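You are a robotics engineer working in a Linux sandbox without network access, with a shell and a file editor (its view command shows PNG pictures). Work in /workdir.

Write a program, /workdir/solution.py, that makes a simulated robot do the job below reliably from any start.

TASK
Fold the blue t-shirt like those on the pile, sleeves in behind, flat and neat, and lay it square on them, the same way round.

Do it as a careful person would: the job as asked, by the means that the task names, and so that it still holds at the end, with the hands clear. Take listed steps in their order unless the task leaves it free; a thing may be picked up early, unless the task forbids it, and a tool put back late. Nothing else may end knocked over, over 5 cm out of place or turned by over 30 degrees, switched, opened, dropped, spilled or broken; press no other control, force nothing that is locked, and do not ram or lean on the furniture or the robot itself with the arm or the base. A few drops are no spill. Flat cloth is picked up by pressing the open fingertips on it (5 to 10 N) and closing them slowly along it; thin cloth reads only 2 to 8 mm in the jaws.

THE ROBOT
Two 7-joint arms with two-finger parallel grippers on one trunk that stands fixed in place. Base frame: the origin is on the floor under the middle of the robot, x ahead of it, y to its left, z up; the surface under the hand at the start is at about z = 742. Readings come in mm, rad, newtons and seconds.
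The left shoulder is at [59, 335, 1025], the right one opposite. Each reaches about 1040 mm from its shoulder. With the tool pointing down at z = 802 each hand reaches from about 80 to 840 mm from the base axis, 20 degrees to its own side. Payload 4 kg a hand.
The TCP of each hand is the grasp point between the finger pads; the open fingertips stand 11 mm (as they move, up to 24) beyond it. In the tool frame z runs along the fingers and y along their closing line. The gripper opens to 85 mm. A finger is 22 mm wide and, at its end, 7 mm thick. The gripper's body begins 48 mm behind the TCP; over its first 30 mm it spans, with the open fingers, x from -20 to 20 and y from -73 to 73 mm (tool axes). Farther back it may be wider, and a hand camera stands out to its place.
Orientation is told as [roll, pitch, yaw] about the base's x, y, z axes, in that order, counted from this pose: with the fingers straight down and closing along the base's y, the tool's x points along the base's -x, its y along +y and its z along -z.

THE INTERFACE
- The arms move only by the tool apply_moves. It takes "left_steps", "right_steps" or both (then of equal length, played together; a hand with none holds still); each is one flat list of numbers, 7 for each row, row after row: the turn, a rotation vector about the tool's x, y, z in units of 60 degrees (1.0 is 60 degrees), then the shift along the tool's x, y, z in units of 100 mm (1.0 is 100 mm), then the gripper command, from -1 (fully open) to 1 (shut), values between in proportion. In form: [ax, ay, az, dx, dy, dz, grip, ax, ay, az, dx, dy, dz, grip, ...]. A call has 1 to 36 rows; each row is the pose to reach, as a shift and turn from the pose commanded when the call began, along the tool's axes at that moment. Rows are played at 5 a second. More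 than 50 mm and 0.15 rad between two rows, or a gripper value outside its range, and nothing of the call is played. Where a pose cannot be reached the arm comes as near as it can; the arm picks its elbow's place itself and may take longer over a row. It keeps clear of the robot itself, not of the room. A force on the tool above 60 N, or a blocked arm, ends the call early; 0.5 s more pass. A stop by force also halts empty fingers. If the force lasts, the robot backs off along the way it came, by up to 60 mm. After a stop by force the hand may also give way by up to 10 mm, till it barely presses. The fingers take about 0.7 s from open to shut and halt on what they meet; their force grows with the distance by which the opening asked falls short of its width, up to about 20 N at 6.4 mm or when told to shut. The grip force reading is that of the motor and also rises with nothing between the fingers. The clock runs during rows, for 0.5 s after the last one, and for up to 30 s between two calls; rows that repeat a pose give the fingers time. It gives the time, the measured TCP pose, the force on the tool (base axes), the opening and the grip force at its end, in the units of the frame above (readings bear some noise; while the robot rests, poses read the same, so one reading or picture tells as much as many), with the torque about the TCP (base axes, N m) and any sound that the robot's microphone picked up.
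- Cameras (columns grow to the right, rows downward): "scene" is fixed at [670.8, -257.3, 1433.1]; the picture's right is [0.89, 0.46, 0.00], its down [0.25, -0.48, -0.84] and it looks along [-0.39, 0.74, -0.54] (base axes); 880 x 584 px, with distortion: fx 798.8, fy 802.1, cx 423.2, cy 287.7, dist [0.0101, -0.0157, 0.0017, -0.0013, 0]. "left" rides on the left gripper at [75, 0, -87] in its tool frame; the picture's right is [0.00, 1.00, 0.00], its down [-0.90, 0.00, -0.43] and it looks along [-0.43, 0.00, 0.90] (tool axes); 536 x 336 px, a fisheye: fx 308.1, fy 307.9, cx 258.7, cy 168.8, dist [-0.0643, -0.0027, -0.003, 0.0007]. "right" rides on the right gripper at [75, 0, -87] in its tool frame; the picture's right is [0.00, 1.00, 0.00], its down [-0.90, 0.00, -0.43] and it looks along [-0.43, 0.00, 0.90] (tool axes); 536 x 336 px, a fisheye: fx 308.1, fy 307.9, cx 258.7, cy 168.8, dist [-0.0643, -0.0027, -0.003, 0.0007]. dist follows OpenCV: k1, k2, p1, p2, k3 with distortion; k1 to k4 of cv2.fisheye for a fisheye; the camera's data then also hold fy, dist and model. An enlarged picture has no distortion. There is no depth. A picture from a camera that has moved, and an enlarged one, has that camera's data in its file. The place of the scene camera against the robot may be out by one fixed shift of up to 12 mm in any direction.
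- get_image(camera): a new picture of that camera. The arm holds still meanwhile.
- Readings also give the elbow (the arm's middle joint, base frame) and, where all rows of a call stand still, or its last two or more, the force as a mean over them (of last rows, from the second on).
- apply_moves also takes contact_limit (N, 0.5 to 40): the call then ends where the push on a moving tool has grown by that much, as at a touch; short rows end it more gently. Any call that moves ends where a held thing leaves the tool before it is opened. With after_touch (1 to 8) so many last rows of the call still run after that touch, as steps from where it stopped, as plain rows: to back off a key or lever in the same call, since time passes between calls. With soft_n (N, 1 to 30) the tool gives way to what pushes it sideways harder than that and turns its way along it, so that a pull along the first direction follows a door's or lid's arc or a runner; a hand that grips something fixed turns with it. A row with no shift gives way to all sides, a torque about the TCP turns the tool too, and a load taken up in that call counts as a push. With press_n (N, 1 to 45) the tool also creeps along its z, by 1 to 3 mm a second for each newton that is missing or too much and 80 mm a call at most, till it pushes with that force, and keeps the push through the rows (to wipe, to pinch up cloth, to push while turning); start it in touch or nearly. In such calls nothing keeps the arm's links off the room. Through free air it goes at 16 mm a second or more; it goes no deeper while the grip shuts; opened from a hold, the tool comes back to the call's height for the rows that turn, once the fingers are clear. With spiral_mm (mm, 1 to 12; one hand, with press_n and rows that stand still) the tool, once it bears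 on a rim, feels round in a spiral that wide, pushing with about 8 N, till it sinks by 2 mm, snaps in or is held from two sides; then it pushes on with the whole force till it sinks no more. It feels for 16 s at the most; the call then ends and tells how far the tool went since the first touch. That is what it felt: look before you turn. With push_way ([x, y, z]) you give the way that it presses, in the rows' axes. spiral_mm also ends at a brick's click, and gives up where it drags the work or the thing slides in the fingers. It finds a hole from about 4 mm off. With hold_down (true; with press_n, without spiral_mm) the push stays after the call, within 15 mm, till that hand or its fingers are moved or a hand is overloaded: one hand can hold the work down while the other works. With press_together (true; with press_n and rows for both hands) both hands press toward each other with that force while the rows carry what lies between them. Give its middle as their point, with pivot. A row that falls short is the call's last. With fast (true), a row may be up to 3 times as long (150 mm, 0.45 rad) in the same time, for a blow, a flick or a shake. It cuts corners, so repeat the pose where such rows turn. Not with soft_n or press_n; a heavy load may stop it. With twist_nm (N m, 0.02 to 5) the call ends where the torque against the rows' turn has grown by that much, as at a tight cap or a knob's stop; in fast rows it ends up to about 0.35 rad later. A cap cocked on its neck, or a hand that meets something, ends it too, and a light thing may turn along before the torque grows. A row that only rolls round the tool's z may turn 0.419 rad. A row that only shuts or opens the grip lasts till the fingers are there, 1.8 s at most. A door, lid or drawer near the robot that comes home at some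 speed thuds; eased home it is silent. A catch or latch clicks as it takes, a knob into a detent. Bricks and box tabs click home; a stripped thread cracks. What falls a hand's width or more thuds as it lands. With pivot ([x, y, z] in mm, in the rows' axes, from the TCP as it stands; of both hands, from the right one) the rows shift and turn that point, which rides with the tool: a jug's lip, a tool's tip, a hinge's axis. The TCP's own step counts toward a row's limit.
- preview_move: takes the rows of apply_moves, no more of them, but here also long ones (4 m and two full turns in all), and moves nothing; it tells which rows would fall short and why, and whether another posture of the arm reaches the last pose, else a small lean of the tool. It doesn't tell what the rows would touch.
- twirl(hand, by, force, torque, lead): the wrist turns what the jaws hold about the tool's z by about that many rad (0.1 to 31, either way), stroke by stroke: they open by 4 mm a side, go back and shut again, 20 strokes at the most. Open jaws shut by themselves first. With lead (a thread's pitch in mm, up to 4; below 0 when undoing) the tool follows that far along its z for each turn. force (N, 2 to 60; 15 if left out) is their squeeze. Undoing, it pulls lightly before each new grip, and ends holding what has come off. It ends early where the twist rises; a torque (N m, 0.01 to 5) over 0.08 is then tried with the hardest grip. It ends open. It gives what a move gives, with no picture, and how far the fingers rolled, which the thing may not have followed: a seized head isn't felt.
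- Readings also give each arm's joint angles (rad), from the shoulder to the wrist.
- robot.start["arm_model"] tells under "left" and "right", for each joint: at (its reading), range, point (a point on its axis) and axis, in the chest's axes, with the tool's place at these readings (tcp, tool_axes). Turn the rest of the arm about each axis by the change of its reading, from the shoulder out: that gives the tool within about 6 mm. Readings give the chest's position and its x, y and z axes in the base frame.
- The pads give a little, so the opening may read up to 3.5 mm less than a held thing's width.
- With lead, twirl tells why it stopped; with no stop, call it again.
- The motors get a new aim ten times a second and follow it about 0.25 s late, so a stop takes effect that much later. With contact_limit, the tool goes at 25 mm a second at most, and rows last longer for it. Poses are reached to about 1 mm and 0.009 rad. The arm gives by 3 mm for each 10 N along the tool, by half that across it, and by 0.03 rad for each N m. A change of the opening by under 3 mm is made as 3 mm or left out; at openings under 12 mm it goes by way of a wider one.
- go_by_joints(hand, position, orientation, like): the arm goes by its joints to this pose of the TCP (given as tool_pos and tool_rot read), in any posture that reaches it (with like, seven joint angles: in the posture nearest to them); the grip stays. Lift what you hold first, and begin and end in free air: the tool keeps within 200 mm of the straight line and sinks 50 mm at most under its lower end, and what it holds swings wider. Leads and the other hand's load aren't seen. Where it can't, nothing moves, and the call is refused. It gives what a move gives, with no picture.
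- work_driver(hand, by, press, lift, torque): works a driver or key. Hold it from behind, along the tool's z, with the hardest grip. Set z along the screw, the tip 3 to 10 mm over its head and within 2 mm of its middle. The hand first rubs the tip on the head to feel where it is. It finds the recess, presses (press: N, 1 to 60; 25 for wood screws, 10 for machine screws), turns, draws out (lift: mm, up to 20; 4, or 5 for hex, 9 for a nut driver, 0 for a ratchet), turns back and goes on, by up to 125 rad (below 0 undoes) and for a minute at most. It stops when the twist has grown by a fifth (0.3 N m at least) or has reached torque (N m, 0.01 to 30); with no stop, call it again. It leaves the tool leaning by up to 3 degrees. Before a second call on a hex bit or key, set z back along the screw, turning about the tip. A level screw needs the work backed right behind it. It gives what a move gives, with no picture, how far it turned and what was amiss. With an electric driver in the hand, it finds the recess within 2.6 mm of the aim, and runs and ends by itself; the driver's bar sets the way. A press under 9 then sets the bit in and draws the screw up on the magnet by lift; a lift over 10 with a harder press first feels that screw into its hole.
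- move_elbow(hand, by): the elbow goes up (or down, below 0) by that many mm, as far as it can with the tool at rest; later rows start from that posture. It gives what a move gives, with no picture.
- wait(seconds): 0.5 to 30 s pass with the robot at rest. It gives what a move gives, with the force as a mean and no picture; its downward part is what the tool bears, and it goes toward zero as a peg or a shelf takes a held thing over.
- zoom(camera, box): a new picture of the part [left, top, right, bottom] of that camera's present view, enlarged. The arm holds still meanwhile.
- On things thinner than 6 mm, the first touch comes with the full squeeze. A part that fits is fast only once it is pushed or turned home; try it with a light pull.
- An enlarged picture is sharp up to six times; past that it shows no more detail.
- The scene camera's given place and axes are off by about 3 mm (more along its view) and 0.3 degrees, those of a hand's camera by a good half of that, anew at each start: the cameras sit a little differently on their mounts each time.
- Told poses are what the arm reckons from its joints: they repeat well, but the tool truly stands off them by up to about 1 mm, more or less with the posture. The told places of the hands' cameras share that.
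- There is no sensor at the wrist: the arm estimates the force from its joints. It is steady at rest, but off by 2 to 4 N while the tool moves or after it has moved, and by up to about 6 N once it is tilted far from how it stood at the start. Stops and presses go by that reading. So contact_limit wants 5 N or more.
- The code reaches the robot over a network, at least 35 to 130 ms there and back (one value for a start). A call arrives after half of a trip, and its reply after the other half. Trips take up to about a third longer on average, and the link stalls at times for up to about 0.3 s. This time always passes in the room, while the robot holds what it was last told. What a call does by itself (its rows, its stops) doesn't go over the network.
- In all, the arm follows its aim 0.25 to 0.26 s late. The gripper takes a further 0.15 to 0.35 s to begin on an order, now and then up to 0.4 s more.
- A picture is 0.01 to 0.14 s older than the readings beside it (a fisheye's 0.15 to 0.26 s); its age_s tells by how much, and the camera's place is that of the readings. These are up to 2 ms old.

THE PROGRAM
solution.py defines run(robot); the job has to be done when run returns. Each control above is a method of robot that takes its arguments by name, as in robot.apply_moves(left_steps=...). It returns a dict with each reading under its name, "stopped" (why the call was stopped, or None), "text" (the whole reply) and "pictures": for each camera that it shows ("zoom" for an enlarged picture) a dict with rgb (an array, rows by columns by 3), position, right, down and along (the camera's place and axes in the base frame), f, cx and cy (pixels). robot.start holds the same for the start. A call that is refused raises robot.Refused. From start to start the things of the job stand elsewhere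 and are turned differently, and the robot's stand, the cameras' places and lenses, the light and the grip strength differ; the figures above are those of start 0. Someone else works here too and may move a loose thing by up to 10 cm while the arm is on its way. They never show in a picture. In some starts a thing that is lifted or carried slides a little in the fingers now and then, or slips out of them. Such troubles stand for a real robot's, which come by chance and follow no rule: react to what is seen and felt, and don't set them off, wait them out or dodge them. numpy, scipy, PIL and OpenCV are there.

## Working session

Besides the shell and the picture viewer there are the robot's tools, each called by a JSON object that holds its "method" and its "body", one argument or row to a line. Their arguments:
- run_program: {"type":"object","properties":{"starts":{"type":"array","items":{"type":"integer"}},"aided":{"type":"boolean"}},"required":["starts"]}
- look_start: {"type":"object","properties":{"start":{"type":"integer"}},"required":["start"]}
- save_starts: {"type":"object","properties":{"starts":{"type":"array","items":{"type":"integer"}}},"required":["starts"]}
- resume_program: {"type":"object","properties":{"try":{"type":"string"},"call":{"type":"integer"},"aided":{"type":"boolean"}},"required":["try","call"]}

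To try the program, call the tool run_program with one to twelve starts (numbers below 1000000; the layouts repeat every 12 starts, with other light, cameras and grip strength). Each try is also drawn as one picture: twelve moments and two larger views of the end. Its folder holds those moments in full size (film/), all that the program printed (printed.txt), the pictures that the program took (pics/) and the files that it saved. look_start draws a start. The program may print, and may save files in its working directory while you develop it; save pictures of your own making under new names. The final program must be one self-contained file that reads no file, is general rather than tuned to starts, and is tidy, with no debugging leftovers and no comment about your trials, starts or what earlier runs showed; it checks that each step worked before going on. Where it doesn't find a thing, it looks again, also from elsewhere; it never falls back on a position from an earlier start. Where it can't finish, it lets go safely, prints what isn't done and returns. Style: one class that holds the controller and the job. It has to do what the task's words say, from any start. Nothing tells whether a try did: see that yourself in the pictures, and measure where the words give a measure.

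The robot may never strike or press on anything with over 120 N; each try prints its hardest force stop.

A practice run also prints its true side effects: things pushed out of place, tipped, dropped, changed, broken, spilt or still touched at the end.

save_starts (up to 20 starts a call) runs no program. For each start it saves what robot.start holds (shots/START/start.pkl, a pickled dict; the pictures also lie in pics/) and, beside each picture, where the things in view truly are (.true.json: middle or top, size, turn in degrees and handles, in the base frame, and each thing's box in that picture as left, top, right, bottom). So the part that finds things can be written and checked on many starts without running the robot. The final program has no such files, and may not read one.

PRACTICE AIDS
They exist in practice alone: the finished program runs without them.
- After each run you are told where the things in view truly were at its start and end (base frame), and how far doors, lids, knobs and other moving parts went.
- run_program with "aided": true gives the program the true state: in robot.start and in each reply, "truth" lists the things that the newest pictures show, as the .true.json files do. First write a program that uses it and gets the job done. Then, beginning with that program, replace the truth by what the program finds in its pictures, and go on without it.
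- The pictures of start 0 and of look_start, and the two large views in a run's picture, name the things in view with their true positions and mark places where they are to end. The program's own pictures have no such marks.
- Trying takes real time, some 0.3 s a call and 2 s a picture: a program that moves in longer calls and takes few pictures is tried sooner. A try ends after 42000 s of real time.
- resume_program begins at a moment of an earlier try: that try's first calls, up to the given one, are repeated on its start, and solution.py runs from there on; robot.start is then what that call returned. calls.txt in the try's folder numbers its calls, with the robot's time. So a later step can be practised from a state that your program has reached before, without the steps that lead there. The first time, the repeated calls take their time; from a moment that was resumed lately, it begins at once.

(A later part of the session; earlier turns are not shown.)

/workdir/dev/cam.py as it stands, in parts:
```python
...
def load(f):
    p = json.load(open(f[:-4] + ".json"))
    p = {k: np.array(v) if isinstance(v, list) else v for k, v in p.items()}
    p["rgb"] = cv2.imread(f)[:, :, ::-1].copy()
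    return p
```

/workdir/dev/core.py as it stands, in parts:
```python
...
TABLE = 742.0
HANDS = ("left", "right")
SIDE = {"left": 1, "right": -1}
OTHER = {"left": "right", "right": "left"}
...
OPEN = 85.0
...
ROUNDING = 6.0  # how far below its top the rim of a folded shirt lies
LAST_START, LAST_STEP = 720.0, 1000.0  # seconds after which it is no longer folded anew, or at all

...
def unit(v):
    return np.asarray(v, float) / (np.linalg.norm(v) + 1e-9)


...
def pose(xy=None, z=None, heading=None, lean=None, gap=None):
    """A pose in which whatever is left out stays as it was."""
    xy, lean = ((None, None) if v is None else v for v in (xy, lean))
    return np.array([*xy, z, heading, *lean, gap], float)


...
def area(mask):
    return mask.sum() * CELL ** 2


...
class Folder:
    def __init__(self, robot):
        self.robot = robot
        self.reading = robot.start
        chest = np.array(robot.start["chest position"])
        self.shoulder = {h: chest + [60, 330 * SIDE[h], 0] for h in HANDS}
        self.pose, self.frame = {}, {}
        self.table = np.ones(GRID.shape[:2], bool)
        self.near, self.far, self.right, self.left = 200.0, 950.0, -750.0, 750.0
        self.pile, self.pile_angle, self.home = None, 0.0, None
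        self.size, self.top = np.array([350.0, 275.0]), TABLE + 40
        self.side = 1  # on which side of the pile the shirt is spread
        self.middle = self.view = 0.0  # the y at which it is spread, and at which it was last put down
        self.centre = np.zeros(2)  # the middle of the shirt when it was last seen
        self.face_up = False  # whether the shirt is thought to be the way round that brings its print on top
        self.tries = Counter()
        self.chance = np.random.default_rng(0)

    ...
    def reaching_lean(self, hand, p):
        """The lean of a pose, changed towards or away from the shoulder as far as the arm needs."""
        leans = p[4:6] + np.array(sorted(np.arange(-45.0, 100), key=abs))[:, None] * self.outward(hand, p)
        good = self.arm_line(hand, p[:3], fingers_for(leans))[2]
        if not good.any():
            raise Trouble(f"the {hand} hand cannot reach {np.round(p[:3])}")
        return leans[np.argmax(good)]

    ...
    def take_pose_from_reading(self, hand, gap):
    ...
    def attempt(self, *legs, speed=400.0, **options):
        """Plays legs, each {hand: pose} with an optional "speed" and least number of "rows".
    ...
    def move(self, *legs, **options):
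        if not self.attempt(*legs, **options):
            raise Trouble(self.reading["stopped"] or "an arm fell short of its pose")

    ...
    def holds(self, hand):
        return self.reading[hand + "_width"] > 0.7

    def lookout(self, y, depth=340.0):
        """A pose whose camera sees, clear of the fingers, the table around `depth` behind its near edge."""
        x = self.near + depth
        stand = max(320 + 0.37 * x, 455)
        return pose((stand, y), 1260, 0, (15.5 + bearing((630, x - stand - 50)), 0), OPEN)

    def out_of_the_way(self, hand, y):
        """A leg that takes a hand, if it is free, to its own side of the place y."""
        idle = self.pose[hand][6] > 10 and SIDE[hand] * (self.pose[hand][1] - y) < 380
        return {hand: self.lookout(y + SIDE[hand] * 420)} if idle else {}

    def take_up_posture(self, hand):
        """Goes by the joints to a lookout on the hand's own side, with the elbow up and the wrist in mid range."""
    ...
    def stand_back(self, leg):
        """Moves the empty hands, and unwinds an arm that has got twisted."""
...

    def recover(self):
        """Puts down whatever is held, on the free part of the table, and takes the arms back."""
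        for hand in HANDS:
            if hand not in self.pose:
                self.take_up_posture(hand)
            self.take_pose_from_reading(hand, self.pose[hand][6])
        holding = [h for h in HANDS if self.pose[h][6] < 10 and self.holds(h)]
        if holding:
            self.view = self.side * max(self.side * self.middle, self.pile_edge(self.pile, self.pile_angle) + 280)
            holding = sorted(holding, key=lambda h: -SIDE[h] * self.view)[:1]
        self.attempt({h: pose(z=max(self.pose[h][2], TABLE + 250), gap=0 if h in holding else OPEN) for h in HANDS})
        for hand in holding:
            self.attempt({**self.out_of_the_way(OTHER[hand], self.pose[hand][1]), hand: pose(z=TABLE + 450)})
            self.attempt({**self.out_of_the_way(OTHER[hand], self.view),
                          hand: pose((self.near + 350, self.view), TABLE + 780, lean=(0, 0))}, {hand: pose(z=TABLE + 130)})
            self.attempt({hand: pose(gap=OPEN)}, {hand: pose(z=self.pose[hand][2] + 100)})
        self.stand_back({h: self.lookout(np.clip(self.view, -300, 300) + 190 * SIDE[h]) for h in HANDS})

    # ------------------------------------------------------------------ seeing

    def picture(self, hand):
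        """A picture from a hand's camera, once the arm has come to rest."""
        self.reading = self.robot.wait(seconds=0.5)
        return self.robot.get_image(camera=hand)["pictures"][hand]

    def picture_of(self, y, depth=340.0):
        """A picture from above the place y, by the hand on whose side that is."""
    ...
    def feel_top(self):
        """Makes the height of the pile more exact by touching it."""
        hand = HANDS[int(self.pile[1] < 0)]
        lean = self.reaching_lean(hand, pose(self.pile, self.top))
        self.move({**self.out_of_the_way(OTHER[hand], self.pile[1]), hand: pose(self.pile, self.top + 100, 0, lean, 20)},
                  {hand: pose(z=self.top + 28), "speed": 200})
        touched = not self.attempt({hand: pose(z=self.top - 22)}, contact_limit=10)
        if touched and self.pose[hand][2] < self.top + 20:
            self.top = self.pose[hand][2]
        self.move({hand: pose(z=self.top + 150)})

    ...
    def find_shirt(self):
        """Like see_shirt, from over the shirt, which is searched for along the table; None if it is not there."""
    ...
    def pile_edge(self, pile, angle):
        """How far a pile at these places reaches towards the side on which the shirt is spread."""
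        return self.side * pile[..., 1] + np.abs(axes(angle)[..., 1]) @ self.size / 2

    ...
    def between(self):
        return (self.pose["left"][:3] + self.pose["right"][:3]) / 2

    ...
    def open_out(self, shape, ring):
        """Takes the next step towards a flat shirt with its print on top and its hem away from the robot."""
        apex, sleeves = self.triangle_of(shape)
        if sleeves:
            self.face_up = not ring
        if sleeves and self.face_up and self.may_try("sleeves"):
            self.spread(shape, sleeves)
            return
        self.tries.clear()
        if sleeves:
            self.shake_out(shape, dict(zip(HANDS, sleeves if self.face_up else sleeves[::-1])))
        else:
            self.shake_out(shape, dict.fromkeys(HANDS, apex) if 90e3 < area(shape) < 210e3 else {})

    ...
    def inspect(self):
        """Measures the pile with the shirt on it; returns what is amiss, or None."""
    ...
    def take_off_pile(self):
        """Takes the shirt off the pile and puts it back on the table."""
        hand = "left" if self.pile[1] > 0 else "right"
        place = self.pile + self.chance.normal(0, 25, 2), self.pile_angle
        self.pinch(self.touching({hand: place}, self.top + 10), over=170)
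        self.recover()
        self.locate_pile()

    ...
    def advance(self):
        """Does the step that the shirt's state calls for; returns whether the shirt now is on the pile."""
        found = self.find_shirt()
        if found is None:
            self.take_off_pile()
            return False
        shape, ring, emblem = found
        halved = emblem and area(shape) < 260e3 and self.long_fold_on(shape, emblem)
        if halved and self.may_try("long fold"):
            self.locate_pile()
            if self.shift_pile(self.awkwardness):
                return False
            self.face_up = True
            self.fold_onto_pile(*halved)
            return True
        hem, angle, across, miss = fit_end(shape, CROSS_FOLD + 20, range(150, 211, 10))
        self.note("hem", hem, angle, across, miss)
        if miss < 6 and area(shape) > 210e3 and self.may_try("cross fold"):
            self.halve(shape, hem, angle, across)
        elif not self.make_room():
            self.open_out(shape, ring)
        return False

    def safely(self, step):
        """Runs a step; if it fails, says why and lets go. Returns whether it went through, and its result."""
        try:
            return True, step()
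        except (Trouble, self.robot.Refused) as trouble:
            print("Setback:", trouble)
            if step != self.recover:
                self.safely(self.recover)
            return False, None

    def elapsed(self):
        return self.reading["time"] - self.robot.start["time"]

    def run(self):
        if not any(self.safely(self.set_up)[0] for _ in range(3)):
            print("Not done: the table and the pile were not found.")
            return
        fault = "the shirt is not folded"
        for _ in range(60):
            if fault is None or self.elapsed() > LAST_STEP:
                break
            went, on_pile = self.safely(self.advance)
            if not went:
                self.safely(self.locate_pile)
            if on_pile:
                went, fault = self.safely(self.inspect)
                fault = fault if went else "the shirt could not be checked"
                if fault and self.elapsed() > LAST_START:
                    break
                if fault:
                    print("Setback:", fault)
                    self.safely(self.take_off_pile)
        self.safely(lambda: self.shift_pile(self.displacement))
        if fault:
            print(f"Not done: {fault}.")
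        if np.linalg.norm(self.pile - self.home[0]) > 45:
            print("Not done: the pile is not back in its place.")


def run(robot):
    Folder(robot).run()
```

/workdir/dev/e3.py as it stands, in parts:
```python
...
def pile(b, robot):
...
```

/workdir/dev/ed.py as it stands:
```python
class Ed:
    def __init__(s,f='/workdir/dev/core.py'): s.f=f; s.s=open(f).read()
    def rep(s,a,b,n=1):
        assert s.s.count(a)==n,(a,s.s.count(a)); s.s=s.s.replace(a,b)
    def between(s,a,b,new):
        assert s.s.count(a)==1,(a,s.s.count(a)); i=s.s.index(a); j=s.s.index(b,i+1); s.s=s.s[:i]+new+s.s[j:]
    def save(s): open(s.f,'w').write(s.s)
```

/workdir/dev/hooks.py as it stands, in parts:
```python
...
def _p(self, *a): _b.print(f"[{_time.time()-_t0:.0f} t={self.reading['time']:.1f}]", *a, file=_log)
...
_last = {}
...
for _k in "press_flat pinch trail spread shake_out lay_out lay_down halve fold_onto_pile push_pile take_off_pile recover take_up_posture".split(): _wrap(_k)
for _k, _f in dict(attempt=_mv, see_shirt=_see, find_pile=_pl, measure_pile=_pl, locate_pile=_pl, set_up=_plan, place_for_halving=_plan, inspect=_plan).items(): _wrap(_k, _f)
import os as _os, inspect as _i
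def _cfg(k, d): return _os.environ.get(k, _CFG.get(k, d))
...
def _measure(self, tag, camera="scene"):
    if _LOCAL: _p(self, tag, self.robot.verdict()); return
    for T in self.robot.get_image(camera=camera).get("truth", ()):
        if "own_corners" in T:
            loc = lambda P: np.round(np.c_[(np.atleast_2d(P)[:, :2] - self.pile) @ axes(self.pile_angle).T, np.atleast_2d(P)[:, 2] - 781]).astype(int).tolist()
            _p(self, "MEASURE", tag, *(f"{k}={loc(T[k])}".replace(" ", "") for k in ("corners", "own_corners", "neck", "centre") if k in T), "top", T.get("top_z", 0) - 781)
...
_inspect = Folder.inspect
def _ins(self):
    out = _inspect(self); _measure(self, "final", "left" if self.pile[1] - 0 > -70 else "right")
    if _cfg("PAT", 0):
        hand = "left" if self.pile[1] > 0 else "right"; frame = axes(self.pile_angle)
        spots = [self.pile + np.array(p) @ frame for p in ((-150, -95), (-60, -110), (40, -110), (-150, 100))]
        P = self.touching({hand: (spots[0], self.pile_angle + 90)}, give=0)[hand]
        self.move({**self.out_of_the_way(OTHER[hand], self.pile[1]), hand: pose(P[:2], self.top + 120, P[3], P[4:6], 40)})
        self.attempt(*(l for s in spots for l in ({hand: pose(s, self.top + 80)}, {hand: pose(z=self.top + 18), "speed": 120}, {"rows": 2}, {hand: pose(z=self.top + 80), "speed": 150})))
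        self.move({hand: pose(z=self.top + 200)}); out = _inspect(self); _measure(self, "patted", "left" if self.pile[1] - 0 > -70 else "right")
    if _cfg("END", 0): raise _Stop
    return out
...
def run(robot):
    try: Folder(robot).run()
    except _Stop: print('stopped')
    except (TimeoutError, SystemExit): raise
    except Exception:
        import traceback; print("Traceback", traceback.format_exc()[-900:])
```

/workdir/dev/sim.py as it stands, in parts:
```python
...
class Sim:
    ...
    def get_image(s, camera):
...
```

```bash
cd /workdir; python3 - <<'E'
import sys; sys.path.insert(0,'dev')
from ed import Ed
e=Ed('dev/core.py')
e.rep('''returns whether the shirt now is on the pile."""
        found = self.find_shirt()
        if found is None:
            self.take_off_pile()
            return False
''','''returns whether it is now to be looked for on the pile."""
        found = self.find_shirt()
        if found is None or area(found[0]) < 15e3:
            return True
''')
e.rep('''            print("Setback:", trouble)
''','''            print("Setback:", trouble)
            self.setbacks += 1
''')
e.rep('''        self.tries = Counter()
''','''        self.tries, self.setbacks = Counter(), 0
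''')
e.rep('''        for _ in range(60):
            if fault is None or self.elapsed() > LAST_STEP:
                break
''','''        while fault and self.setbacks < 14 and self.elapsed() < LAST_STEP:
''')
e.rep("LAST_START, LAST_STEP = 720.0, 1000.0","LAST_START, LAST_STEP = 700.0, 1050.0")
e.rep('''                    print("Setback:", fault)
                    self.safely(self.take_off_pile)
''','''                    print("Setback:", fault)
                    self.safely(self.take_off_pile)
                    fault = "the shirt is not folded"
''')
e.save()
h=Ed('dev/hooks.py')
h.rep('''    try: Folder(robot).run()
''','''    try:
        f = Folder(robot); f.run()
        if _cfg("TAKEOFF", 0) and _last.get("inspected"):
            def dump(tag):
                for T in ([] if _LOCAL else f.robot.get_image(camera="left" if f.pile[1] > 0 else "right").get("truth", ())):
                    if "shirt" in str(T.get("name", T)): _p(f, "DUMP", tag, {k: (np.round(v).astype(int).tolist() if isinstance(v, (list, float)) and k != "handles" else v) for k, v in T.items() if k != "box"})
            _last["inspected"] = 0; f.inspect(); dump("home"); f.safely(f.take_off_pile); dump("off"); f.find_shirt()
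''')
h.rep('''    out = _inspect(self); _measure(self, "final", "left" if self.pile[1] - 0 > -70 else "right")
''','''    out = _inspect(self); _last["inspected"] = 1; _measure(self, "final", "left" if self.pile[1] - 0 > -70 else "right")
''')
h.rep("measure_pile=_pl,","measure_pile=_pl, feel_top=_pl,")
h.save()
E
python3 -c "
import json,glob
f=sorted(glob.glob('shots/2/**/*.true.json',recursive=True))[0]; print(str(json.load(open(f)))[:1200])"
export LAST_STEP=500 TAKEOFF=1; timeout 570 ./loc "0 3 6 9 4 7" limit=700 2>&1 | cut -c1-200; grep -h "pile \[" sim/{0,3,6}/log.txt | head -12
```

```text
{'time_s': 0.0, 'things': [{'name': 'blue t-shirt', 'centre': [411.0, 185.0, 783.0], 'corners': [[547.0, 148.0, 744.0], [446.0, 300.0, 749.0], [286.0, 261.0, 755.0], [369.0, 79.0, 771.0]], 'top_z': 883.0, 'own_corners': [[290.0, 262.0, 744.0], [416.0, 203.0, 743.0], [308.0, 132.0, 745.0], [363.0, 279.0, 743.0]], 'lies_open': 0.13, 'neck': [544.0, 141.0, 751.0], 'box': [28, -28, 186, 147]}, {'name': 'folded blue t-shirt', 'centre': [428.0, -248.0, 771.0], 'size': [286.0, 372.0, 20.0], 'yaw': -84.0, 'tilt': 0, 'foot_top_z': [762.0, 781.0], 'box': [-59, -15, 42, 178]}, {'name': 'folded blue t-shirt', 'centre': [433.0, -250.0, 751.0], 'size': [286.0, 372.0, 20.0], 'yaw': -87.0, 'tilt': 0, 'foot_top_z': [738.0, 764.0], 'box': [-40, -12, 43, 168]}]}
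RESULT 0 bad t=69 awake=1 over(near,far,right,left)=[-133, 60, -422, 416] neck=[60, 350] up=0.40 top=76 pile=0/0 maxF=0 KB=7000
     TROUBLE in feel_top the left hand cannot reach [529.  30. 785.] wall=9 warn: []  
RESULT 3 bad t=68 awake=3 over(near,far,right,left)=[172, -275, -397, 409] neck=[-165, 465] up=0.60 top=82 pile=0/0 maxF=0 KB=7000
     TROUBLE in feel_top the left hand cannot reach [551. 149. 785.] wall=10 warn: []  
RESULT 6 bad t=70 awake=2 over(near,far,right,left)=[-97, -16, -480, 502] neck=[12, 594] up=0.42 top=108 pile=0/0 maxF=0 KB=4000
     TROUBLE in feel_top the right hand cannot reach [ 555. -334.  785.] wall=9 warn: []  
RESULT 9 bad t=80 awake=2 over(near,far,right,left)=[-96, 11, -368, 341] neck=[104, 323] up=0.55 top=72 pile=0/0 maxF=0 KB=4000
     TROUBLE in feel_top the right hand cannot reach [ 551. -706.  781.] wall=10 warn: []  
RESULT 4 bad t=76 awake=1 over(near,far,right,left)=[233, -307, -326, 352] neck=[-266, 399] up=0.22 top=69 pile=0/0 maxF=0 KB=7000
     TROUBLE in feel_top the right hand cannot reach [ 623. -515.  785.] wall=9 warn: []  
RESULT 7 bad t=76 awake=3 over(near,far,right,left)=[-117, 15, -561, 662] neck=[83, 647] up=0.51 top=73 pile=0/0 maxF=0 KB=7000
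     TROUBLE in feel_top the right hand cannot reach [ 515. -573.  785.] wall=9 warn: []  
[1 t=22.1] pile [531, 30] 7.2 [350, 275] 782.0
[1 t=25.3] pile [529, 30] 7.2 [350, 275] 782.0
[2 t=28.2] pile [531, 32] 7.2 [350, 275] 785.0
[2 t=31.4] pile [529, 30] 7.1 [350, 275] 785.0
[4 t=40.4] pile [531, 31] 7.2 [350, 275] 785.0
[4 t=43.7] pile [529, 30] 7.1 [350, 275] 785.0
[5 t=46.5] pile [531, 31] 7.2 [350, 275] 785.0
[5 t=49.7] pile [529, 32] 7.0 [350, 275] 785.0
[7 t=58.8] pile [531, 31] 7.2 [350, 275] 785.0
[7 t=62.0] pile [529, 31] 7.0 [350, 275] 785.0
[8 t=64.9] pile [531, 31] 7.2 [350, 275] 785.0
[8 t=68.1] pile [529, 32] 7.1 [350, 275] 785.0
```

```bash
cd /workdir; python3 - <<'E'
import sys; sys.path.insert(0,'dev')
from ed import Ed
e=Ed('dev/core.py')
e.rep('''        lean = self.reaching_lean(hand, pose(self.pile, self.top))
        self.move({**self.out_of_the_way(OTHER[hand], self.pile[1]), hand: pose(self.pile, self.top + 100, 0, lean, 20)},
                  {hand: pose(z=self.top + 28), "speed": 200})
''','''        above = pose(self.pile, self.top + 100, 0, (0, 0), 20)
        self.move({**self.out_of_the_way(OTHER[hand], self.pile[1]), hand: above},
                  {hand: pose(z=self.top + 28), "speed": 200})
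''')
e.save()
E
export LAST_STEP=500 TAKEOFF=1; timeout 570 ./loc "0 3 6 9 4 7" limit=700 2>&1 | cut -c1-200; grep -h "pile \[" sim/{0,3,6}/log.txt | head -12
```

```text
RESULT 0 bad t=302 awake=107 over(near,far,right,left)=[-193, 108, -451, 404] neck=[281, 440] up=0.96 top=91 pile=14/6 maxF=20 KB=7000
     RESULT 0 bad t=252 awake=95 over(near,far,right,left)=[4, -17, -27, 12] neck=[145, -18] up=0.99 top=73 pile=177/15 maxF=20 KB=7000
     final RESULT 0 bad t=252 awake=95 over(near,far,right,left)=[4, -17, -27, 12] neck=[145, -18] up=0.99 top=73 pile=177/15 maxF=20 K
     RESULT 0 OK t=271 awake=97 over(near,far,right,left)=[8, -11, -8, 12] neck=[144, 10] up=1.00 top=72 pile=14/6 maxF=20 KB=7000
     final RESULT 0 OK t=271 awake=97 over(near,far,right,left)=[8, -11, -8, 12] neck=[144, 10] up=1.00 top=72 pile=14/6 maxF=20 KB=700 wall=37 warn: []  
RESULT 3 bad t=385 awake=161 over(near,far,right,left)=[30, -114, -452, 432] neck=[56, 461] up=0.90 top=86 pile=7/4 maxF=20 KB=7000
     RESULT 3 bad t=338 awake=146 over(near,far,right,left)=[4, -13, -18, 1] neck=[147, -18] up=1.00 top=75 pile=265/26 maxF=20 KB=7000
     final RESULT 3 bad t=338 awake=146 over(near,far,right,left)=[4, -13, -18, 1] neck=[147, -18] up=1.00 top=75 pile=265/26 maxF=20 K
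     RESULT 3 bad t=355 awake=150 over(near,far,right,left)=[30, 6, 31, 23] neck=[145, 34] up=1.00 top=72 pile=7/4 maxF=20 KB=7000
     final RESULT 3 bad t=355 awake=150 over(near,far,right,left)=[30, 6, 31, 23] neck=[145, 34] up=1.00 top=72 pile=7/4 maxF=20 KB=700 wall=54 warn: []  
RESULT 6 bad t=515 awake=270 over(near,far,right,left)=[2, 92, -323, 808] neck=[183, 770] up=1.00 top=28 pile=0/0 maxF=37 KB=4000 wall=96 warn: []  
RESULT 9 bad t=517 awake=267 over(near,far,right,left)=[80, -19, -401, 825] neck=[14, 375] up=0.00 top=49 pile=0/0 maxF=30 KB=4000 wall=80 warn: []  
RESULT 7 bad t=240 awake=91 over(near,far,right,left)=[-220, 112, -620, 557] neck=[282, 633] up=0.91 top=91 pile=17/-6 maxF=25 KB=7000
     RESULT 7 bad t=200 awake=78 over(near,far,right,left)=[-1, -15, 4, -13] neck=[147, -17] up=1.00 top=78 pile=236/-12 maxF=25 KB=700
     final RESULT 7 bad t=200 awake=78 over(near,far,right,left)=[-1, -15, 4, -13] neck=[147, -17] up=1.00 top=78 pile=236/-12 maxF=25 
     RESULT 7 bad t=217 awake=81 over(near,far,right,left)=[5, -20, 7, 0] neck=[143, -27] up=1.00 top=77 pile=17/-6 maxF=25 KB=7000
     final RESULT 7 bad t=217 awake=81 over(near,far,right,left)=[5, -20, 7, 0] neck=[143, -27] up=1.00 top=77 pile=17/-6 maxF=25 KB=70 wall=40 warn: []  
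RESULT 4 bad t=523 awake=271 over(near,far,right,left)=[447, -228, -273, 713] neck=[-342, 769] up=0.00 top=39 pile=0/0 maxF=25 KB=7000 wall=86 warn: []  
[1 t=22.1] pile [531, 30] 7.2 [350, 275] 782.0
[1 t=25.3] pile [529, 30] 7.2 [350, 275] 782.0
[2 t=30.4] pile [529, 30] 7.2 [350, 275] 782.0
[2 t=30.4] pile [529, 31] 7.1 [350, 272] 782.0
[2 t=41.4] > push_pile [270, 180, 15]
[2 t=53.0] pile [571, -141] 21.5 [350, 272] 782.0
[24 t=216.0] pile [571, -141] 21.3 [350, 272] 782.0
[24 t=216.0] > fold_onto_pile [[[554, 136], 159.3], [[306, 230], 159.3]] 344.8
[30 t=252.0] > push_pile [90, 170, -9]
[31 t=267.6] pile [512, 23] 17.4 [350, 272] 782.0
[37 t=291.7] pile [521, 19] 12.6 [350, 272] 782.0
[2 t=22.0] pile [551, 148] -20.0 [350, 275] 782.0
```

```bash
cd /workdir; for s in 6 9 4; do echo == $s; grep -E "triangle|hem |> spread|> halve|halved|TROUBLE" sim/$s/log.txt | sed 's/^\[[0-9]* t=\([0-9]*\)\.[0-9]\] /\1 /' | awk '/ hem /{m=$NF; next} {print $0, "miss", m}' | cut -c1-100; grep grasp sim/$s/out.txt | paste -sd' ' | sed 's/grasp //g' | cut -c1-900; done; python3 - <<'E'
import glob,cv2,numpy as np
rows=[]
for s in (6,9,4):
    ims=[cv2.resize(cv2.imread(f),(160,128),interpolation=cv2.INTER_AREA) for f in sorted(glob.glob(f'sim/{s}/top_*.png'))]
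    while len(ims)%10: ims.append(ims[0]*0)
    rows+=[np.hstack(ims[i:i+10]) for i in range(0,len(ims),10)]
cv2.imwrite('v/s.png',np.vstack(rows))
E
```

```text
== 6
35 triangle 147.5 275.2 243.6 165.9 miss 23.6
96 triangle 181.2 654.2 572.1 229.2 miss 15.0
154 triangle 212.5 662.5 585.0 242.8 miss 12.8
216 triangle 200.0 670.9 593.7 241.5 miss 15.3
273 triangle 167.5 673.0 641.5 186.8 miss 15.6
331 triangle 350.0 670.1 505.9 464.8 miss 15.6
372 triangle 322.5 712.9 532.1 436.6 miss 13.0
413 triangle 432.5 728.3 644.0 507.7 miss 14.1
413 > spread mask [[398, 600], [812, 108]] miss 14.1
440 > halve mask [865, 270] 180.0 [-12, -229] miss 5.4
462 halved 2.3 -141.6 -6.3 -2.0 205.2 [-137.0, 202.1] miss 5.4
462 triangle 317.5 557.6 553.8 307.7 miss 9.6
41 l:-213,48 60 l:s+ 77 r:s-&-158,17 104 l:s-&-156,11 120 l:s+ 136 r:s-&h-&-158,15 161 l:s-&-180,19 180 l:326,480&s+ 197 r:s-&-220,68&h-&-157,46 222 l:s-&h-&-189,46 239 l:s+ 255 r:s-&-231,109&h-&-167,7&-138,30 280 l:-331,473&h-&-180,15&-304,438 297 l:s+ 313 r:-232,218&-212,133 337 l:h+ 353 r:-106,638&-263,560&-298,521&-270,498 378 l:296,530 394 r:h- 420 l:317,516&260,545 420 r:s- 447 l:207,316 447 r:-228,350 468 l:202,319&210,357 484 l:s- 500 r:h+
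== 9
37 triangle 197.5 235.5 245.2 220.1 miss 24.8
100 halved 18.1 -274.2 290.7 24.1 196.0 [-231.4, 195.8] miss 24.8
100 triangle 431.2 772.5 711.1 476.3 miss 14.6
142 triangle 461.2 772.5 690.2 527.5 miss 14.2
142 > spread mask [[778, 45], [312, -465]] miss 14.2
169 triangle 491.2 703.3 646.2 563.1 miss 12.1
169 > spread mask [[318, 248], [825, -152]] miss 12.1
197 triangle 487.5 679.3 654.8 535.5 miss 16.3
197 > spread mask [[318, 210], [830, -198]] miss 16.3
225 triangle 495.0 677.5 633.3 569.9 miss 10.7
266 triangle 330.0 675.0 572.2 389.8 miss 18.6
308 triangle 452.5 735.2 699.9 491.0 miss 14.9
308 > spread mask [[768, 68], [308, -460]] miss 14.9
334 triangle 498.8 702.5 659.2 568.2 miss 11.4
334 > spread mask [[335, 248], [832, -185]] miss 11.4
361 triangle 467.5 722.9 623.5 556.8 miss 15.6
361 > spread mask [[320, 220], [820, -152]] miss 15.6
389 triangle 521.2 632.5 709.4 543.6 miss 12.1
432 triangle 376.2 718.0 541.0 498.7 miss 16.6
477 halved 17.0 -204.0 283.3 26.9 193.6 [-163.0, 184.8] miss 16.6
477 triangle 326.2 680.1 487.3 456.3 miss 15.1
45 r:-201,176&-197,218 63 r:s+ 78 l:h- 107 r:s- 122 l:h+ 149 l:s+ 149 r:s- 176 l:s+ 176 r:-35,20 204 l:s+ 204 r:s- 232 r:-44,26 247 l:68,655&27,640 272 r:s- 287 l:h+ 315 l:s+ 315 r:s- 341 l:s+ 341 r:-80,25 369 l:s+ 369 r:-293,539 396 r:-283,543 413 l:200,39&156,35 439 r:230,570 455 l:-211,71&h- 484 r:-271,553&s-&-306,530 499 l:167,11&h+&223,67
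== 4
34 triangle 137.5 293.6 203.5 199.1 miss 24.9
94 halved 19.1 -315.8 -304.5 -25.7 193.1 [-156.1, 108.0] miss 24.9
94 triangle 483.8 757.5 714.7 535.6 miss 14.9
135 triangle 461.2 761.2 700.3 507.3 miss 15.3
135 > spread mask [[282, 492], [765, -15]] miss 15.3
161 triangle 510.0 707.7 654.1 589.1 miss 10.6
161 > spread mask [[840, 158], [322, -242]] miss 10.6
188 triangle 521.2 668.1 662.1 578.4 miss 16.2
231 triangle 336.2 702.7 563.1 416.6 miss 19.8
274 triangle 438.8 775.0 681.2 506.4 miss 15.3
274 > spread mask [[308, 502], [748, -18]] miss 15.3
302 triangle 495.0 710.3 742.7 526.1 miss 7.4
302 > spread mask [[325, 475], [810, -88]] miss 7.4
329 triangle 462.5 782.6 712.1 518.0 miss 15.2
329 > spread mask [[302, 495], [772, -40]] miss 15.2
358 triangle 512.5 722.5 695.5 570.2 miss 6.0
401 triangle 380.0 765.1 692.0 420.4 miss 16.1
442 triangle 258.8 671.7 514.3 353.5 miss 16.2
484 triangle 427.5 770.1 621.1 535.6 miss 15.9
41 l:h+ 59 l:s- 75 r:h+ 99 l:s+ 115 r:h- 142 l:s+ 142 r:s- 168 l:49,23 168 r:s- 194 l:62,15&106,0 212 r:-73,654 237 l:s+ 253 r:h- 281 l:s+ 281 r:s- 309 l:s+ 309 r:h- 337 l:s+ 337 r:s- 364 l:s+ 382 r:-227,79&h- 407 l:s- 424 r:136,21&323,442&s+&161,62 448 l:h- 463 r:s+ 490 l:323,516 506 r:h-
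```

View /workdir/v/s.png

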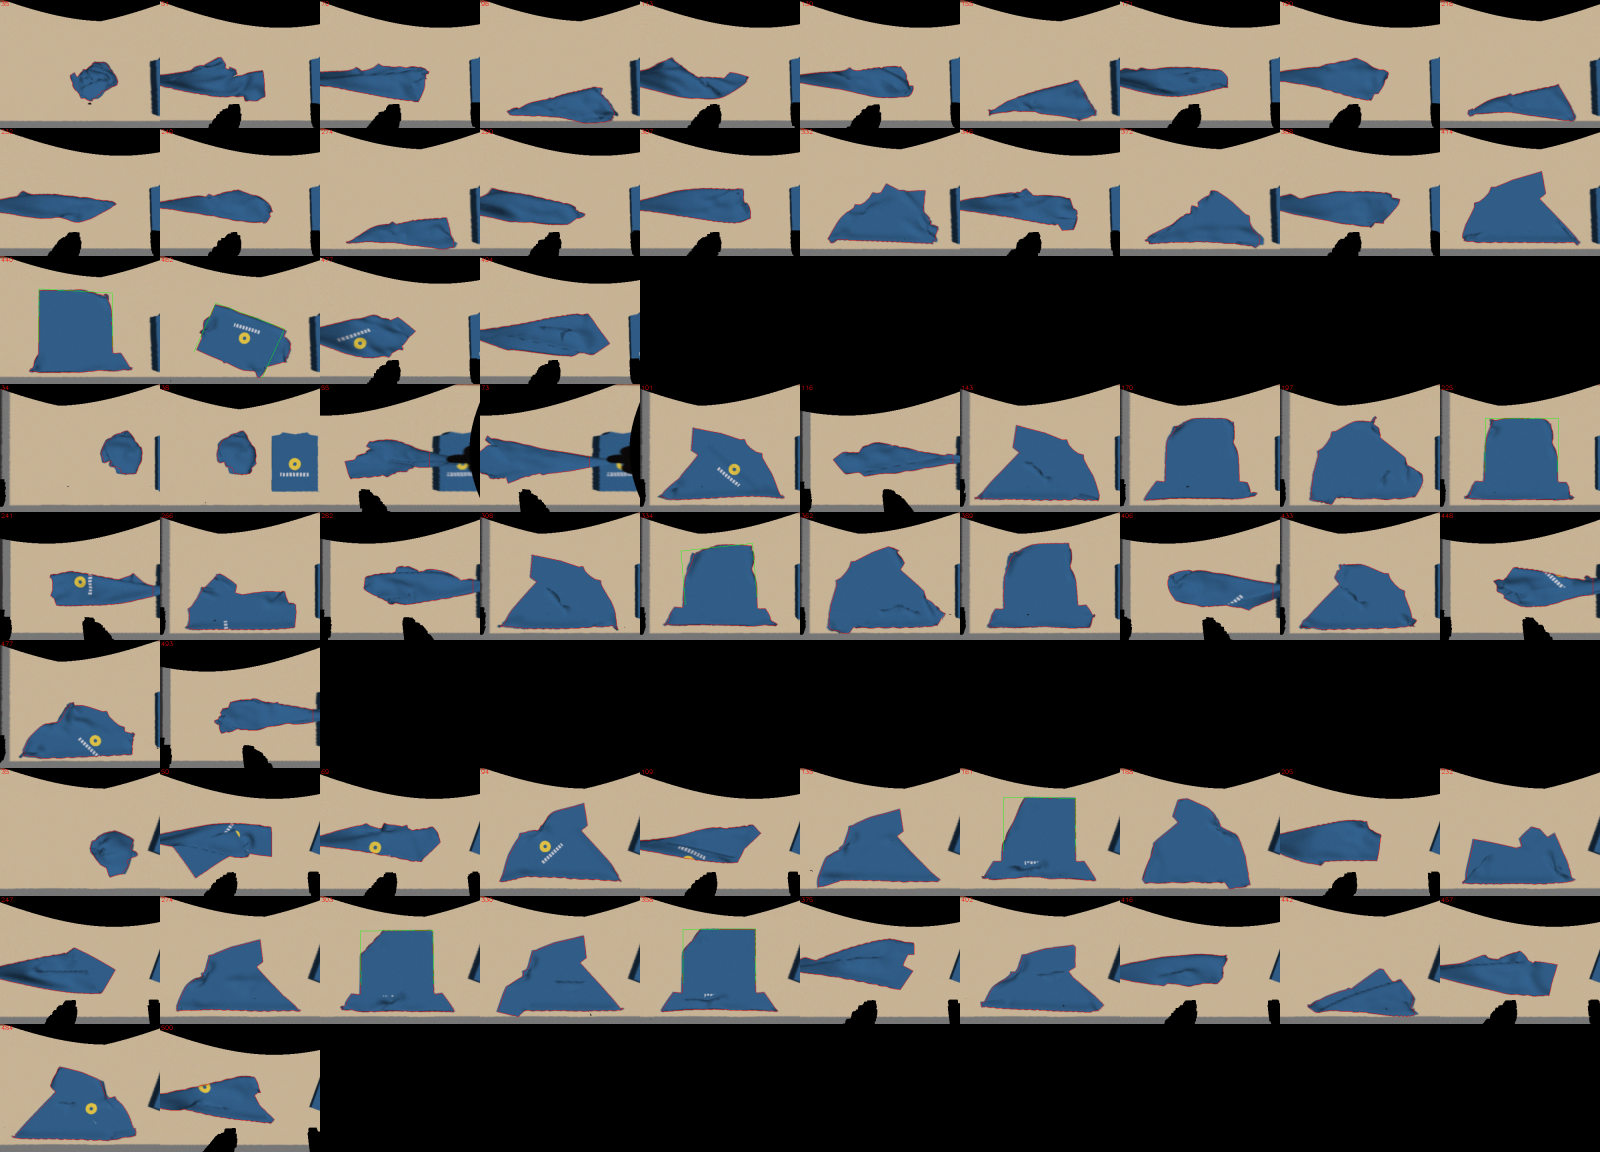

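```bash
cd /workdir; sed -i 's/if 90e3 < area(shape) < 210e3 else {}/if 55e3 < area(shape) < 210e3 else {}/' dev/core.py; cp dev/core.py dev/core_v5.py
export LAST_STEP=400 TAKEOFF=1; timeout 400 ./loc "1 5 10 11" limit=600 flat=2 2>&1 | cut -c1-170; ./rem 'dict(LAST_STEP=400, LAST_START=0, TAKEOFF=1)'
```

```text
RESULT 5 bad t=126 awake=34 over(near,far,right,left)=[-17, 0, -8, -13] neck=[159, -10] up=0.99 top=84 pile=278/24 maxF=23 KB=7000
     RESULT 5 bad t=101 awake=26 over(near,far,right,left)=[-8, -8, -20, 9] neck=[156, -16] up=0.99 top=76 pile=278/24 maxF=23 KB=7000
     final RESULT 5 bad t=101 awake=26 over(near,far,right,left)=[-8, -8, -20, 9] neck=[156, -16] up=0.99 top=76 pile=278/24 maxF=23 KB
     RESULT 5 bad t=104 awake=26 over(near,far,right,left)=[-8, -8, -20, 9] neck=[156, -16] up=0.99 top=76 pile=278/24 maxF=23 KB=7000
     final RESULT 5 bad t=104 awake=26 over(near,far,right,left)=[-8, -8, -20, 9] neck=[156, -16] up=0.99 top=76 pile=278/24 maxF=23 KB wall=19 warn: []  
RESULT 1 bad t=158 awake=43 over(near,far,right,left)=[-53, -48, -635, 604] neck=[127, 604] up=0.96 top=70 pile=11/3 maxF=25 KB=4000
     RESULT 1 bad t=116 awake=27 over(near,far,right,left)=[7, -21, -25, 10] neck=[140, -23] up=0.99 top=72 pile=426/15 maxF=25 KB=4000
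     final RESULT 1 bad t=116 awake=27 over(near,far,right,left)=[7, -21, -25, 10] neck=[140, -23] up=0.99 top=72 pile=426/15 maxF=25 K
     RESULT 1 bad t=135 awake=32 over(near,far,right,left)=[20, -13, -2, 25] neck=[140, 18] up=0.99 top=72 pile=11/3 maxF=25 KB=4000
     final RESULT 1 bad t=135 awake=32 over(near,far,right,left)=[20, -13, -2, 25] neck=[140, 18] up=0.99 top=72 pile=11/3 maxF=25 KB=4 wall=24 warn: []  
RESULT 10 bad t=150 awake=37 over(near,far,right,left)=[-6, 15, 16, -8] neck=[155, 5] up=0.94 top=81 pile=12/6 maxF=22 KB=7000
     RESULT 10 bad t=113 awake=27 over(near,far,right,left)=[3, -17, -23, 10] neck=[144, -22] up=0.99 top=72 pile=135/12 maxF=22 KB=700
     final RESULT 10 bad t=113 awake=27 over(near,far,right,left)=[3, -17, -23, 10] neck=[144, -22] up=0.99 top=72 pile=135/12 maxF=22 
     RESULT 10 OK t=128 awake=29 over(near,far,right,left)=[4, -12, -6, 7] neck=[146, -14] up=0.99 top=73 pile=12/6 maxF=22 KB=7000
     final RESULT 10 OK t=128 awake=29 over(near,far,right,left)=[4, -12, -6, 7] neck=[146, -14] up=0.99 top=73 pile=12/6 maxF=22 KB=70 wall=21 warn: []  
RESULT 11 bad t=125 awake=33 over(near,far,right,left)=[-25, -23, -7, -23] neck=[125, -56] up=0.90 top=127 pile=279/24 maxF=25 KB=2000
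     RESULT 11 bad t=100 awake=26 over(near,far,right,left)=[-6, -19, 10, -4] neck=[144, -13] up=1.00 top=74 pile=279/24 maxF=25 KB=200
     final RESULT 11 bad t=100 awake=26 over(near,far,right,left)=[-6, -19, 10, -4] neck=[144, -13] up=1.00 top=74 pile=279/24 maxF=25 
     RESULT 11 bad t=103 awake=26 over(near,far,right,left)=[-6, -19, 10, -4] neck=[144, -13] up=1.00 top=74 pile=279/24 maxF=25 KB=200
     final RESULT 11 bad t=103 awake=26 over(near,far,right,left)=[-6, -19, 10, -4] neck=[144, -13] up=1.00 top=74 pile=279/24 maxF=25  wall=19 warn: []  
1137:_CFG = dict(LAST_STEP=400, LAST_START=0, TAKEOFF=1)
```

```bash
cd /workdir; for s in 5 10; do awk '/> take_off_pile/{f=1} f' sim/$s/log.txt | sed 's/ q\[[^]]*\]//g; s/^\[[0-9]* //' | cut -c1-170 | head -24; tail -4 sim/$s/out.txt | cut -c1-200; done
```

```text
t=103.7] > take_off_pile
t=103.7] > pinch {'r': [623, -123, 792, 23, 0, 0]} over=170
t=105.5]   mv r[623,-123,834,23,0,0,42] F1,-1,-1 w42.0 e[0,0,-3]  
t=107.3]   mv r[623,-123,804,23,0,0,42] F0,0,0 w42.0 e[0,0,-3]  
t=108.3]   mv r[623,-123,790,23,0,0,42] F1,1,1 w42.0 e[0,0,-2]  
t=109.1]   mv r[623,-123,787,23,0,0,42] F-1,-0,11 w42.0 e[0,0,0]  
t=111.5]   mv r[623,-123,797,23,0,0,0] F-0,1,-0 w5.2 e[0,0,-3]  
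t=111.5] > recover
t=112.8]   mv l[531,300,1260,0,15,0,85] F1,0,0 w85.0 e[0,0,0] r[623,-123,992,23,0,0,0] F1,2,-3 w5.2 e[0,0,0]  
t=114.0]   mv r[623,-123,1192,23,0,0,0] F-1,-1,-1 w5.2 e[0,0,0]  
t=114.0] TROUBLE in attempt the right hand cannot reach [ 584.  457. 1494.]
t=114.0] TROUBLE in recover the right hand cannot reach [ 584.  457. 1494.]
t=114.0] TROUBLE in take_off_pile the right hand cannot reach [ 584.  457. 1494.]
t=114.0] > recover
t=114.0]   mv l[531,300,1260,0,15,0,85] F-0,0,-0 w85.0 e[0,0,0] r[623,-123,1192,23,14,5,0] F-1,-1,-1 w5.2 e[0,0,0]  
t=114.8]   mv r[623,-123,1192,23,14,5,0] F1,0,-2 w5.2 e[0,0,0]  
t=114.8] TROUBLE in attempt the right hand cannot reach [ 584.  457. 1494.]
t=114.8] TROUBLE in recover the right hand cannot reach [ 584.  457. 1494.]
t=116.4]   mv l[531,675,1260,0,15,0,85] F1,0,0 w85.0 e[0,0,0] r[531,-175,1260,0,15,0,85] F-0,1,0 w85.0 e[0,0,0]  
t=118.5]   mv l[531,325,1260,0,15,0,85] F-0,1,-1 w85.0 e[0,0,0] r[531,-175,1260,0,15,0,85] F0,-0,1 w85.0 e[0,0,0]  
t=119.0] TROUBLE in see_shirt the shirt is not in view
t=120.6]   mv l[531,675,1260,0,15,0,85] F0,1,1 w85.0 e[0,0,0] r[531,-175,1260,0,15,0,85] F1,-2,0 w85.0 e[0,0,0]  
t=122.7]   mv l[531,325,1260,0,15,0,85] F1,0,1 w85.0 e[0,0,0] r[531,-175,1260,0,15,0,85] F-1,-0,-1 w85.0 e[0,0,0]  
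t=123.2] TROUBLE in see_shirt the shirt is not in view
109 grasp r:188,150&-9,155&220,490&-306,509&-17,509
Setback: the right hand cannot reach [ 584.  457. 1494.]
Setback: the right hand cannot reach [ 584.  457. 1494.]
RESULT 5 bad t=126 awake=34 over(near,far,right,left)=[-17, 0, -8, -13] neck=[159, -10] up=0.99 top=84 pile=278/24 maxF=23 KB=7000
t=127.7] > take_off_pile
t=127.7] > pinch {'r': [619, -267, 792, 5, 0, 0]} over=170
t=129.5]   mv r[619,-267,834,5,0,0,42] F-1,-0,1 w42.0 e[0,0,-3]  
t=131.3]   mv r[619,-267,804,5,0,0,42] F-1,0,-0 w42.0 e[0,0,-3]  
t=132.3]   mv r[619,-267,790,5,0,0,42] F1,-1,1 w42.0 e[0,0,-2]  
t=133.1]   mv r[619,-267,788,5,0,0,42] F-0,1,12 w42.0 e[0,0,0]  
t=135.5]   mv r[619,-267,798,5,0,0,0] F-1,-0,-2 w5.2 e[0,0,-3]  
t=135.5] > recover
t=136.7]   mv l[568,175,1260,0,20,0,85] F-2,0,-1 w85.0 e[0,0,0] r[619,-267,992,5,0,0,0] F1,1,-2 w5.2 e[0,0,0]  
t=138.1]   mv r[619,-267,1192,5,0,0,0] F1,-0,-4 w5.2 e[0,0,0]  
t=138.1] TROUBLE in attempt the right hand cannot reach [ 680.  306. 1522.]
t=138.1] TROUBLE in recover the right hand cannot reach [ 680.  306. 1522.]
t=138.1] TROUBLE in take_off_pile the right hand cannot reach [ 680.  306. 1522.]
t=138.1] > recover
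t=138.1]   mv l[568,175,1260,0,20,0,85] F-1,0,0 w85.0 e[0,0,0] r[619,-267,1192,5,10,1,0] F1,-0,-4 w5.2 e[0,0,0]  
t=138.8]   mv r[619,-267,1192,5,10,1,0] F-1,-1,-3 w5.2 e[0,0,0]  
t=138.8] TROUBLE in attempt the right hand cannot reach [ 680.  306. 1522.]
t=138.8] TROUBLE in recover the right hand cannot reach [ 680.  306. 1522.]
t=140.2]   mv l[568,481,1260,0,20,0,85] F-1,1,-0 w85.0 e[0,0,0] r[568,-175,1260,0,20,0,85] F-1,1,1 w85.0 e[0,0,0]  
t=142.3]   mv l[568,131,1260,0,20,0,85] F1,1,-1 w85.0 e[0,0,0] r[568,-219,1260,0,20,0,85] F-0,-0,1 w85.0 e[0,0,0]  
t=142.8] TROUBLE in see_shirt the shirt is not in view
t=144.8]   mv l[568,675,1260,0,20,0,85] F-1,1,-0 w85.0 e[0,0,0] r[568,-175,1260,0,20,0,85] F-1,0,-1 w85.0 e[0,0,0]  
t=146.9]   mv l[568,325,1260,0,20,0,85] F1,0,-1 w85.0 e[0,0,0] r[568,-175,1260,0,20,0,85] F-0,-0,-1 w85.0 e[0,0,0]  
t=147.4] TROUBLE in see_shirt the shirt is not in view
133 grasp r:-22,147&197,140&-297,504&-22,506&225,524
Setback: the right hand cannot reach [ 680.  306. 1522.]
Setback: the right hand cannot reach [ 680.  306. 1522.]
RESULT 10 bad t=150 awake=37 over(near,far,right,left)=[-6, 15, 16, -8] neck=[155, 5] up=0.94 top=81 pile=12/6 maxF=22 KB=7000
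```

```bash
cd /workdir; python3 - <<'E'
import sys; sys.path.insert(0,'dev')
from ed import Ed
e=Ed('dev/core.py')
e.between('    def recover(self):','    # ------------------------------------------------------------------ seeing','''    def put_back(self, hand):
        """Carries the shirt to the free part of the table, lowers it there and lets go."""
        y = self.side * max(self.pile_edge(self.pile, self.pile_angle) + 280, min(self.side * self.middle, 150))
        out = (self.near + 330, y) - self.shoulder[hand][:2]
        place = self.shoulder[hand][:2] + unit(out) * min(np.linalg.norm(out), 840)
        self.view = place[1]
        self.attempt({**self.out_of_the_way(OTHER[hand], self.pose[hand][1]), hand: pose(z=TABLE + 450)})
        self.attempt({**self.out_of_the_way(OTHER[hand], place[1]), hand: pose(place, TABLE + 780, lean=(0, 0))})
        self.attempt({hand: pose(z=TABLE + 110)}, {hand: pose(gap=OPEN)}, {hand: pose(z=TABLE + 250)})

    def recover(self):
        """Puts down whatever is held and takes the arms back."""
        for hand in HANDS:
            if hand not in self.pose:
                self.take_up_posture(hand)
            self.take_pose_from_reading(hand, self.pose[hand][6])
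        holding = [h for h in HANDS[::self.side] if self.pose[h][6] < 10 and self.holds(h)][:1]
        self.attempt({h: pose(z=max(self.pose[h][2], TABLE + 250), gap=0 if h in holding else OPEN) for h in HANDS})
        for hand in holding:
            self.put_back(hand)
        self.stand_back({h: self.lookout(np.clip(self.view, -300, 300) + 190 * SIDE[h]) for h in HANDS})

''')
e.rep('''        hand = "left" if self.pile[1] > 0 else "right"
        place = self.pile + self.chance''','''        hand = min(HANDS, key=lambda h: np.linalg.norm(self.pile - self.shoulder[h][:2]) - 150 * self.side * SIDE[h])
        place = self.pile + self.chance''')
e.save()
E
export LAST_STEP=400 TAKEOFF=1; timeout 500 ./loc "1 5 10 11 8 4" limit=600 flat=2 2>&1 | grep -v "^  *\(final \)\?RESULT" | cut -c1-170; grep -h Setback sim/{1,5,10,11,8,4}/out.txt
```

```text
RESULT 5 bad t=129 awake=36 over(near,far,right,left)=[-197, 85, -484, 458] neck=[244, 405] up=0.87 top=103 pile=278/24 maxF=23 KB=7000
RESULT 1 bad t=158 awake=43 over(near,far,right,left)=[-40, -61, -654, 606] neck=[91, 614] up=0.95 top=66 pile=11/3 maxF=25 KB=4000
RESULT 10 bad t=152 awake=41 over(near,far,right,left)=[-95, 38, -456, 419] neck=[216, 400] up=0.96 top=60 pile=12/6 maxF=22 KB=7000
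RESULT 11 bad t=128 awake=38 over(near,far,right,left)=[-284, 156, -472, 425] neck=[311, 436] up=0.87 top=89 pile=279/24 maxF=25 KB=2000
RESULT 8 bad t=123 awake=39 over(near,far,right,left)=[-142, 39, -507, 466] neck=[216, 474] up=0.89 top=71 pile=0/0 maxF=23 KB=7000
RESULT 4 bad t=155 awake=41 over(near,far,right,left)=[129, -225, -599, 583] neck=[-72, 606] up=0.83 top=71 pile=17/7 maxF=27 KB=7000
```

```bash
cd /workdir; cp dev/core.py dev/core_v5.py; ./rem 'dict(LAST_STEP=400, LAST_START=0, TAKEOFF=1)'
```

```text
1141:_CFG = dict(LAST_STEP=400, LAST_START=0, TAKEOFF=1)
```

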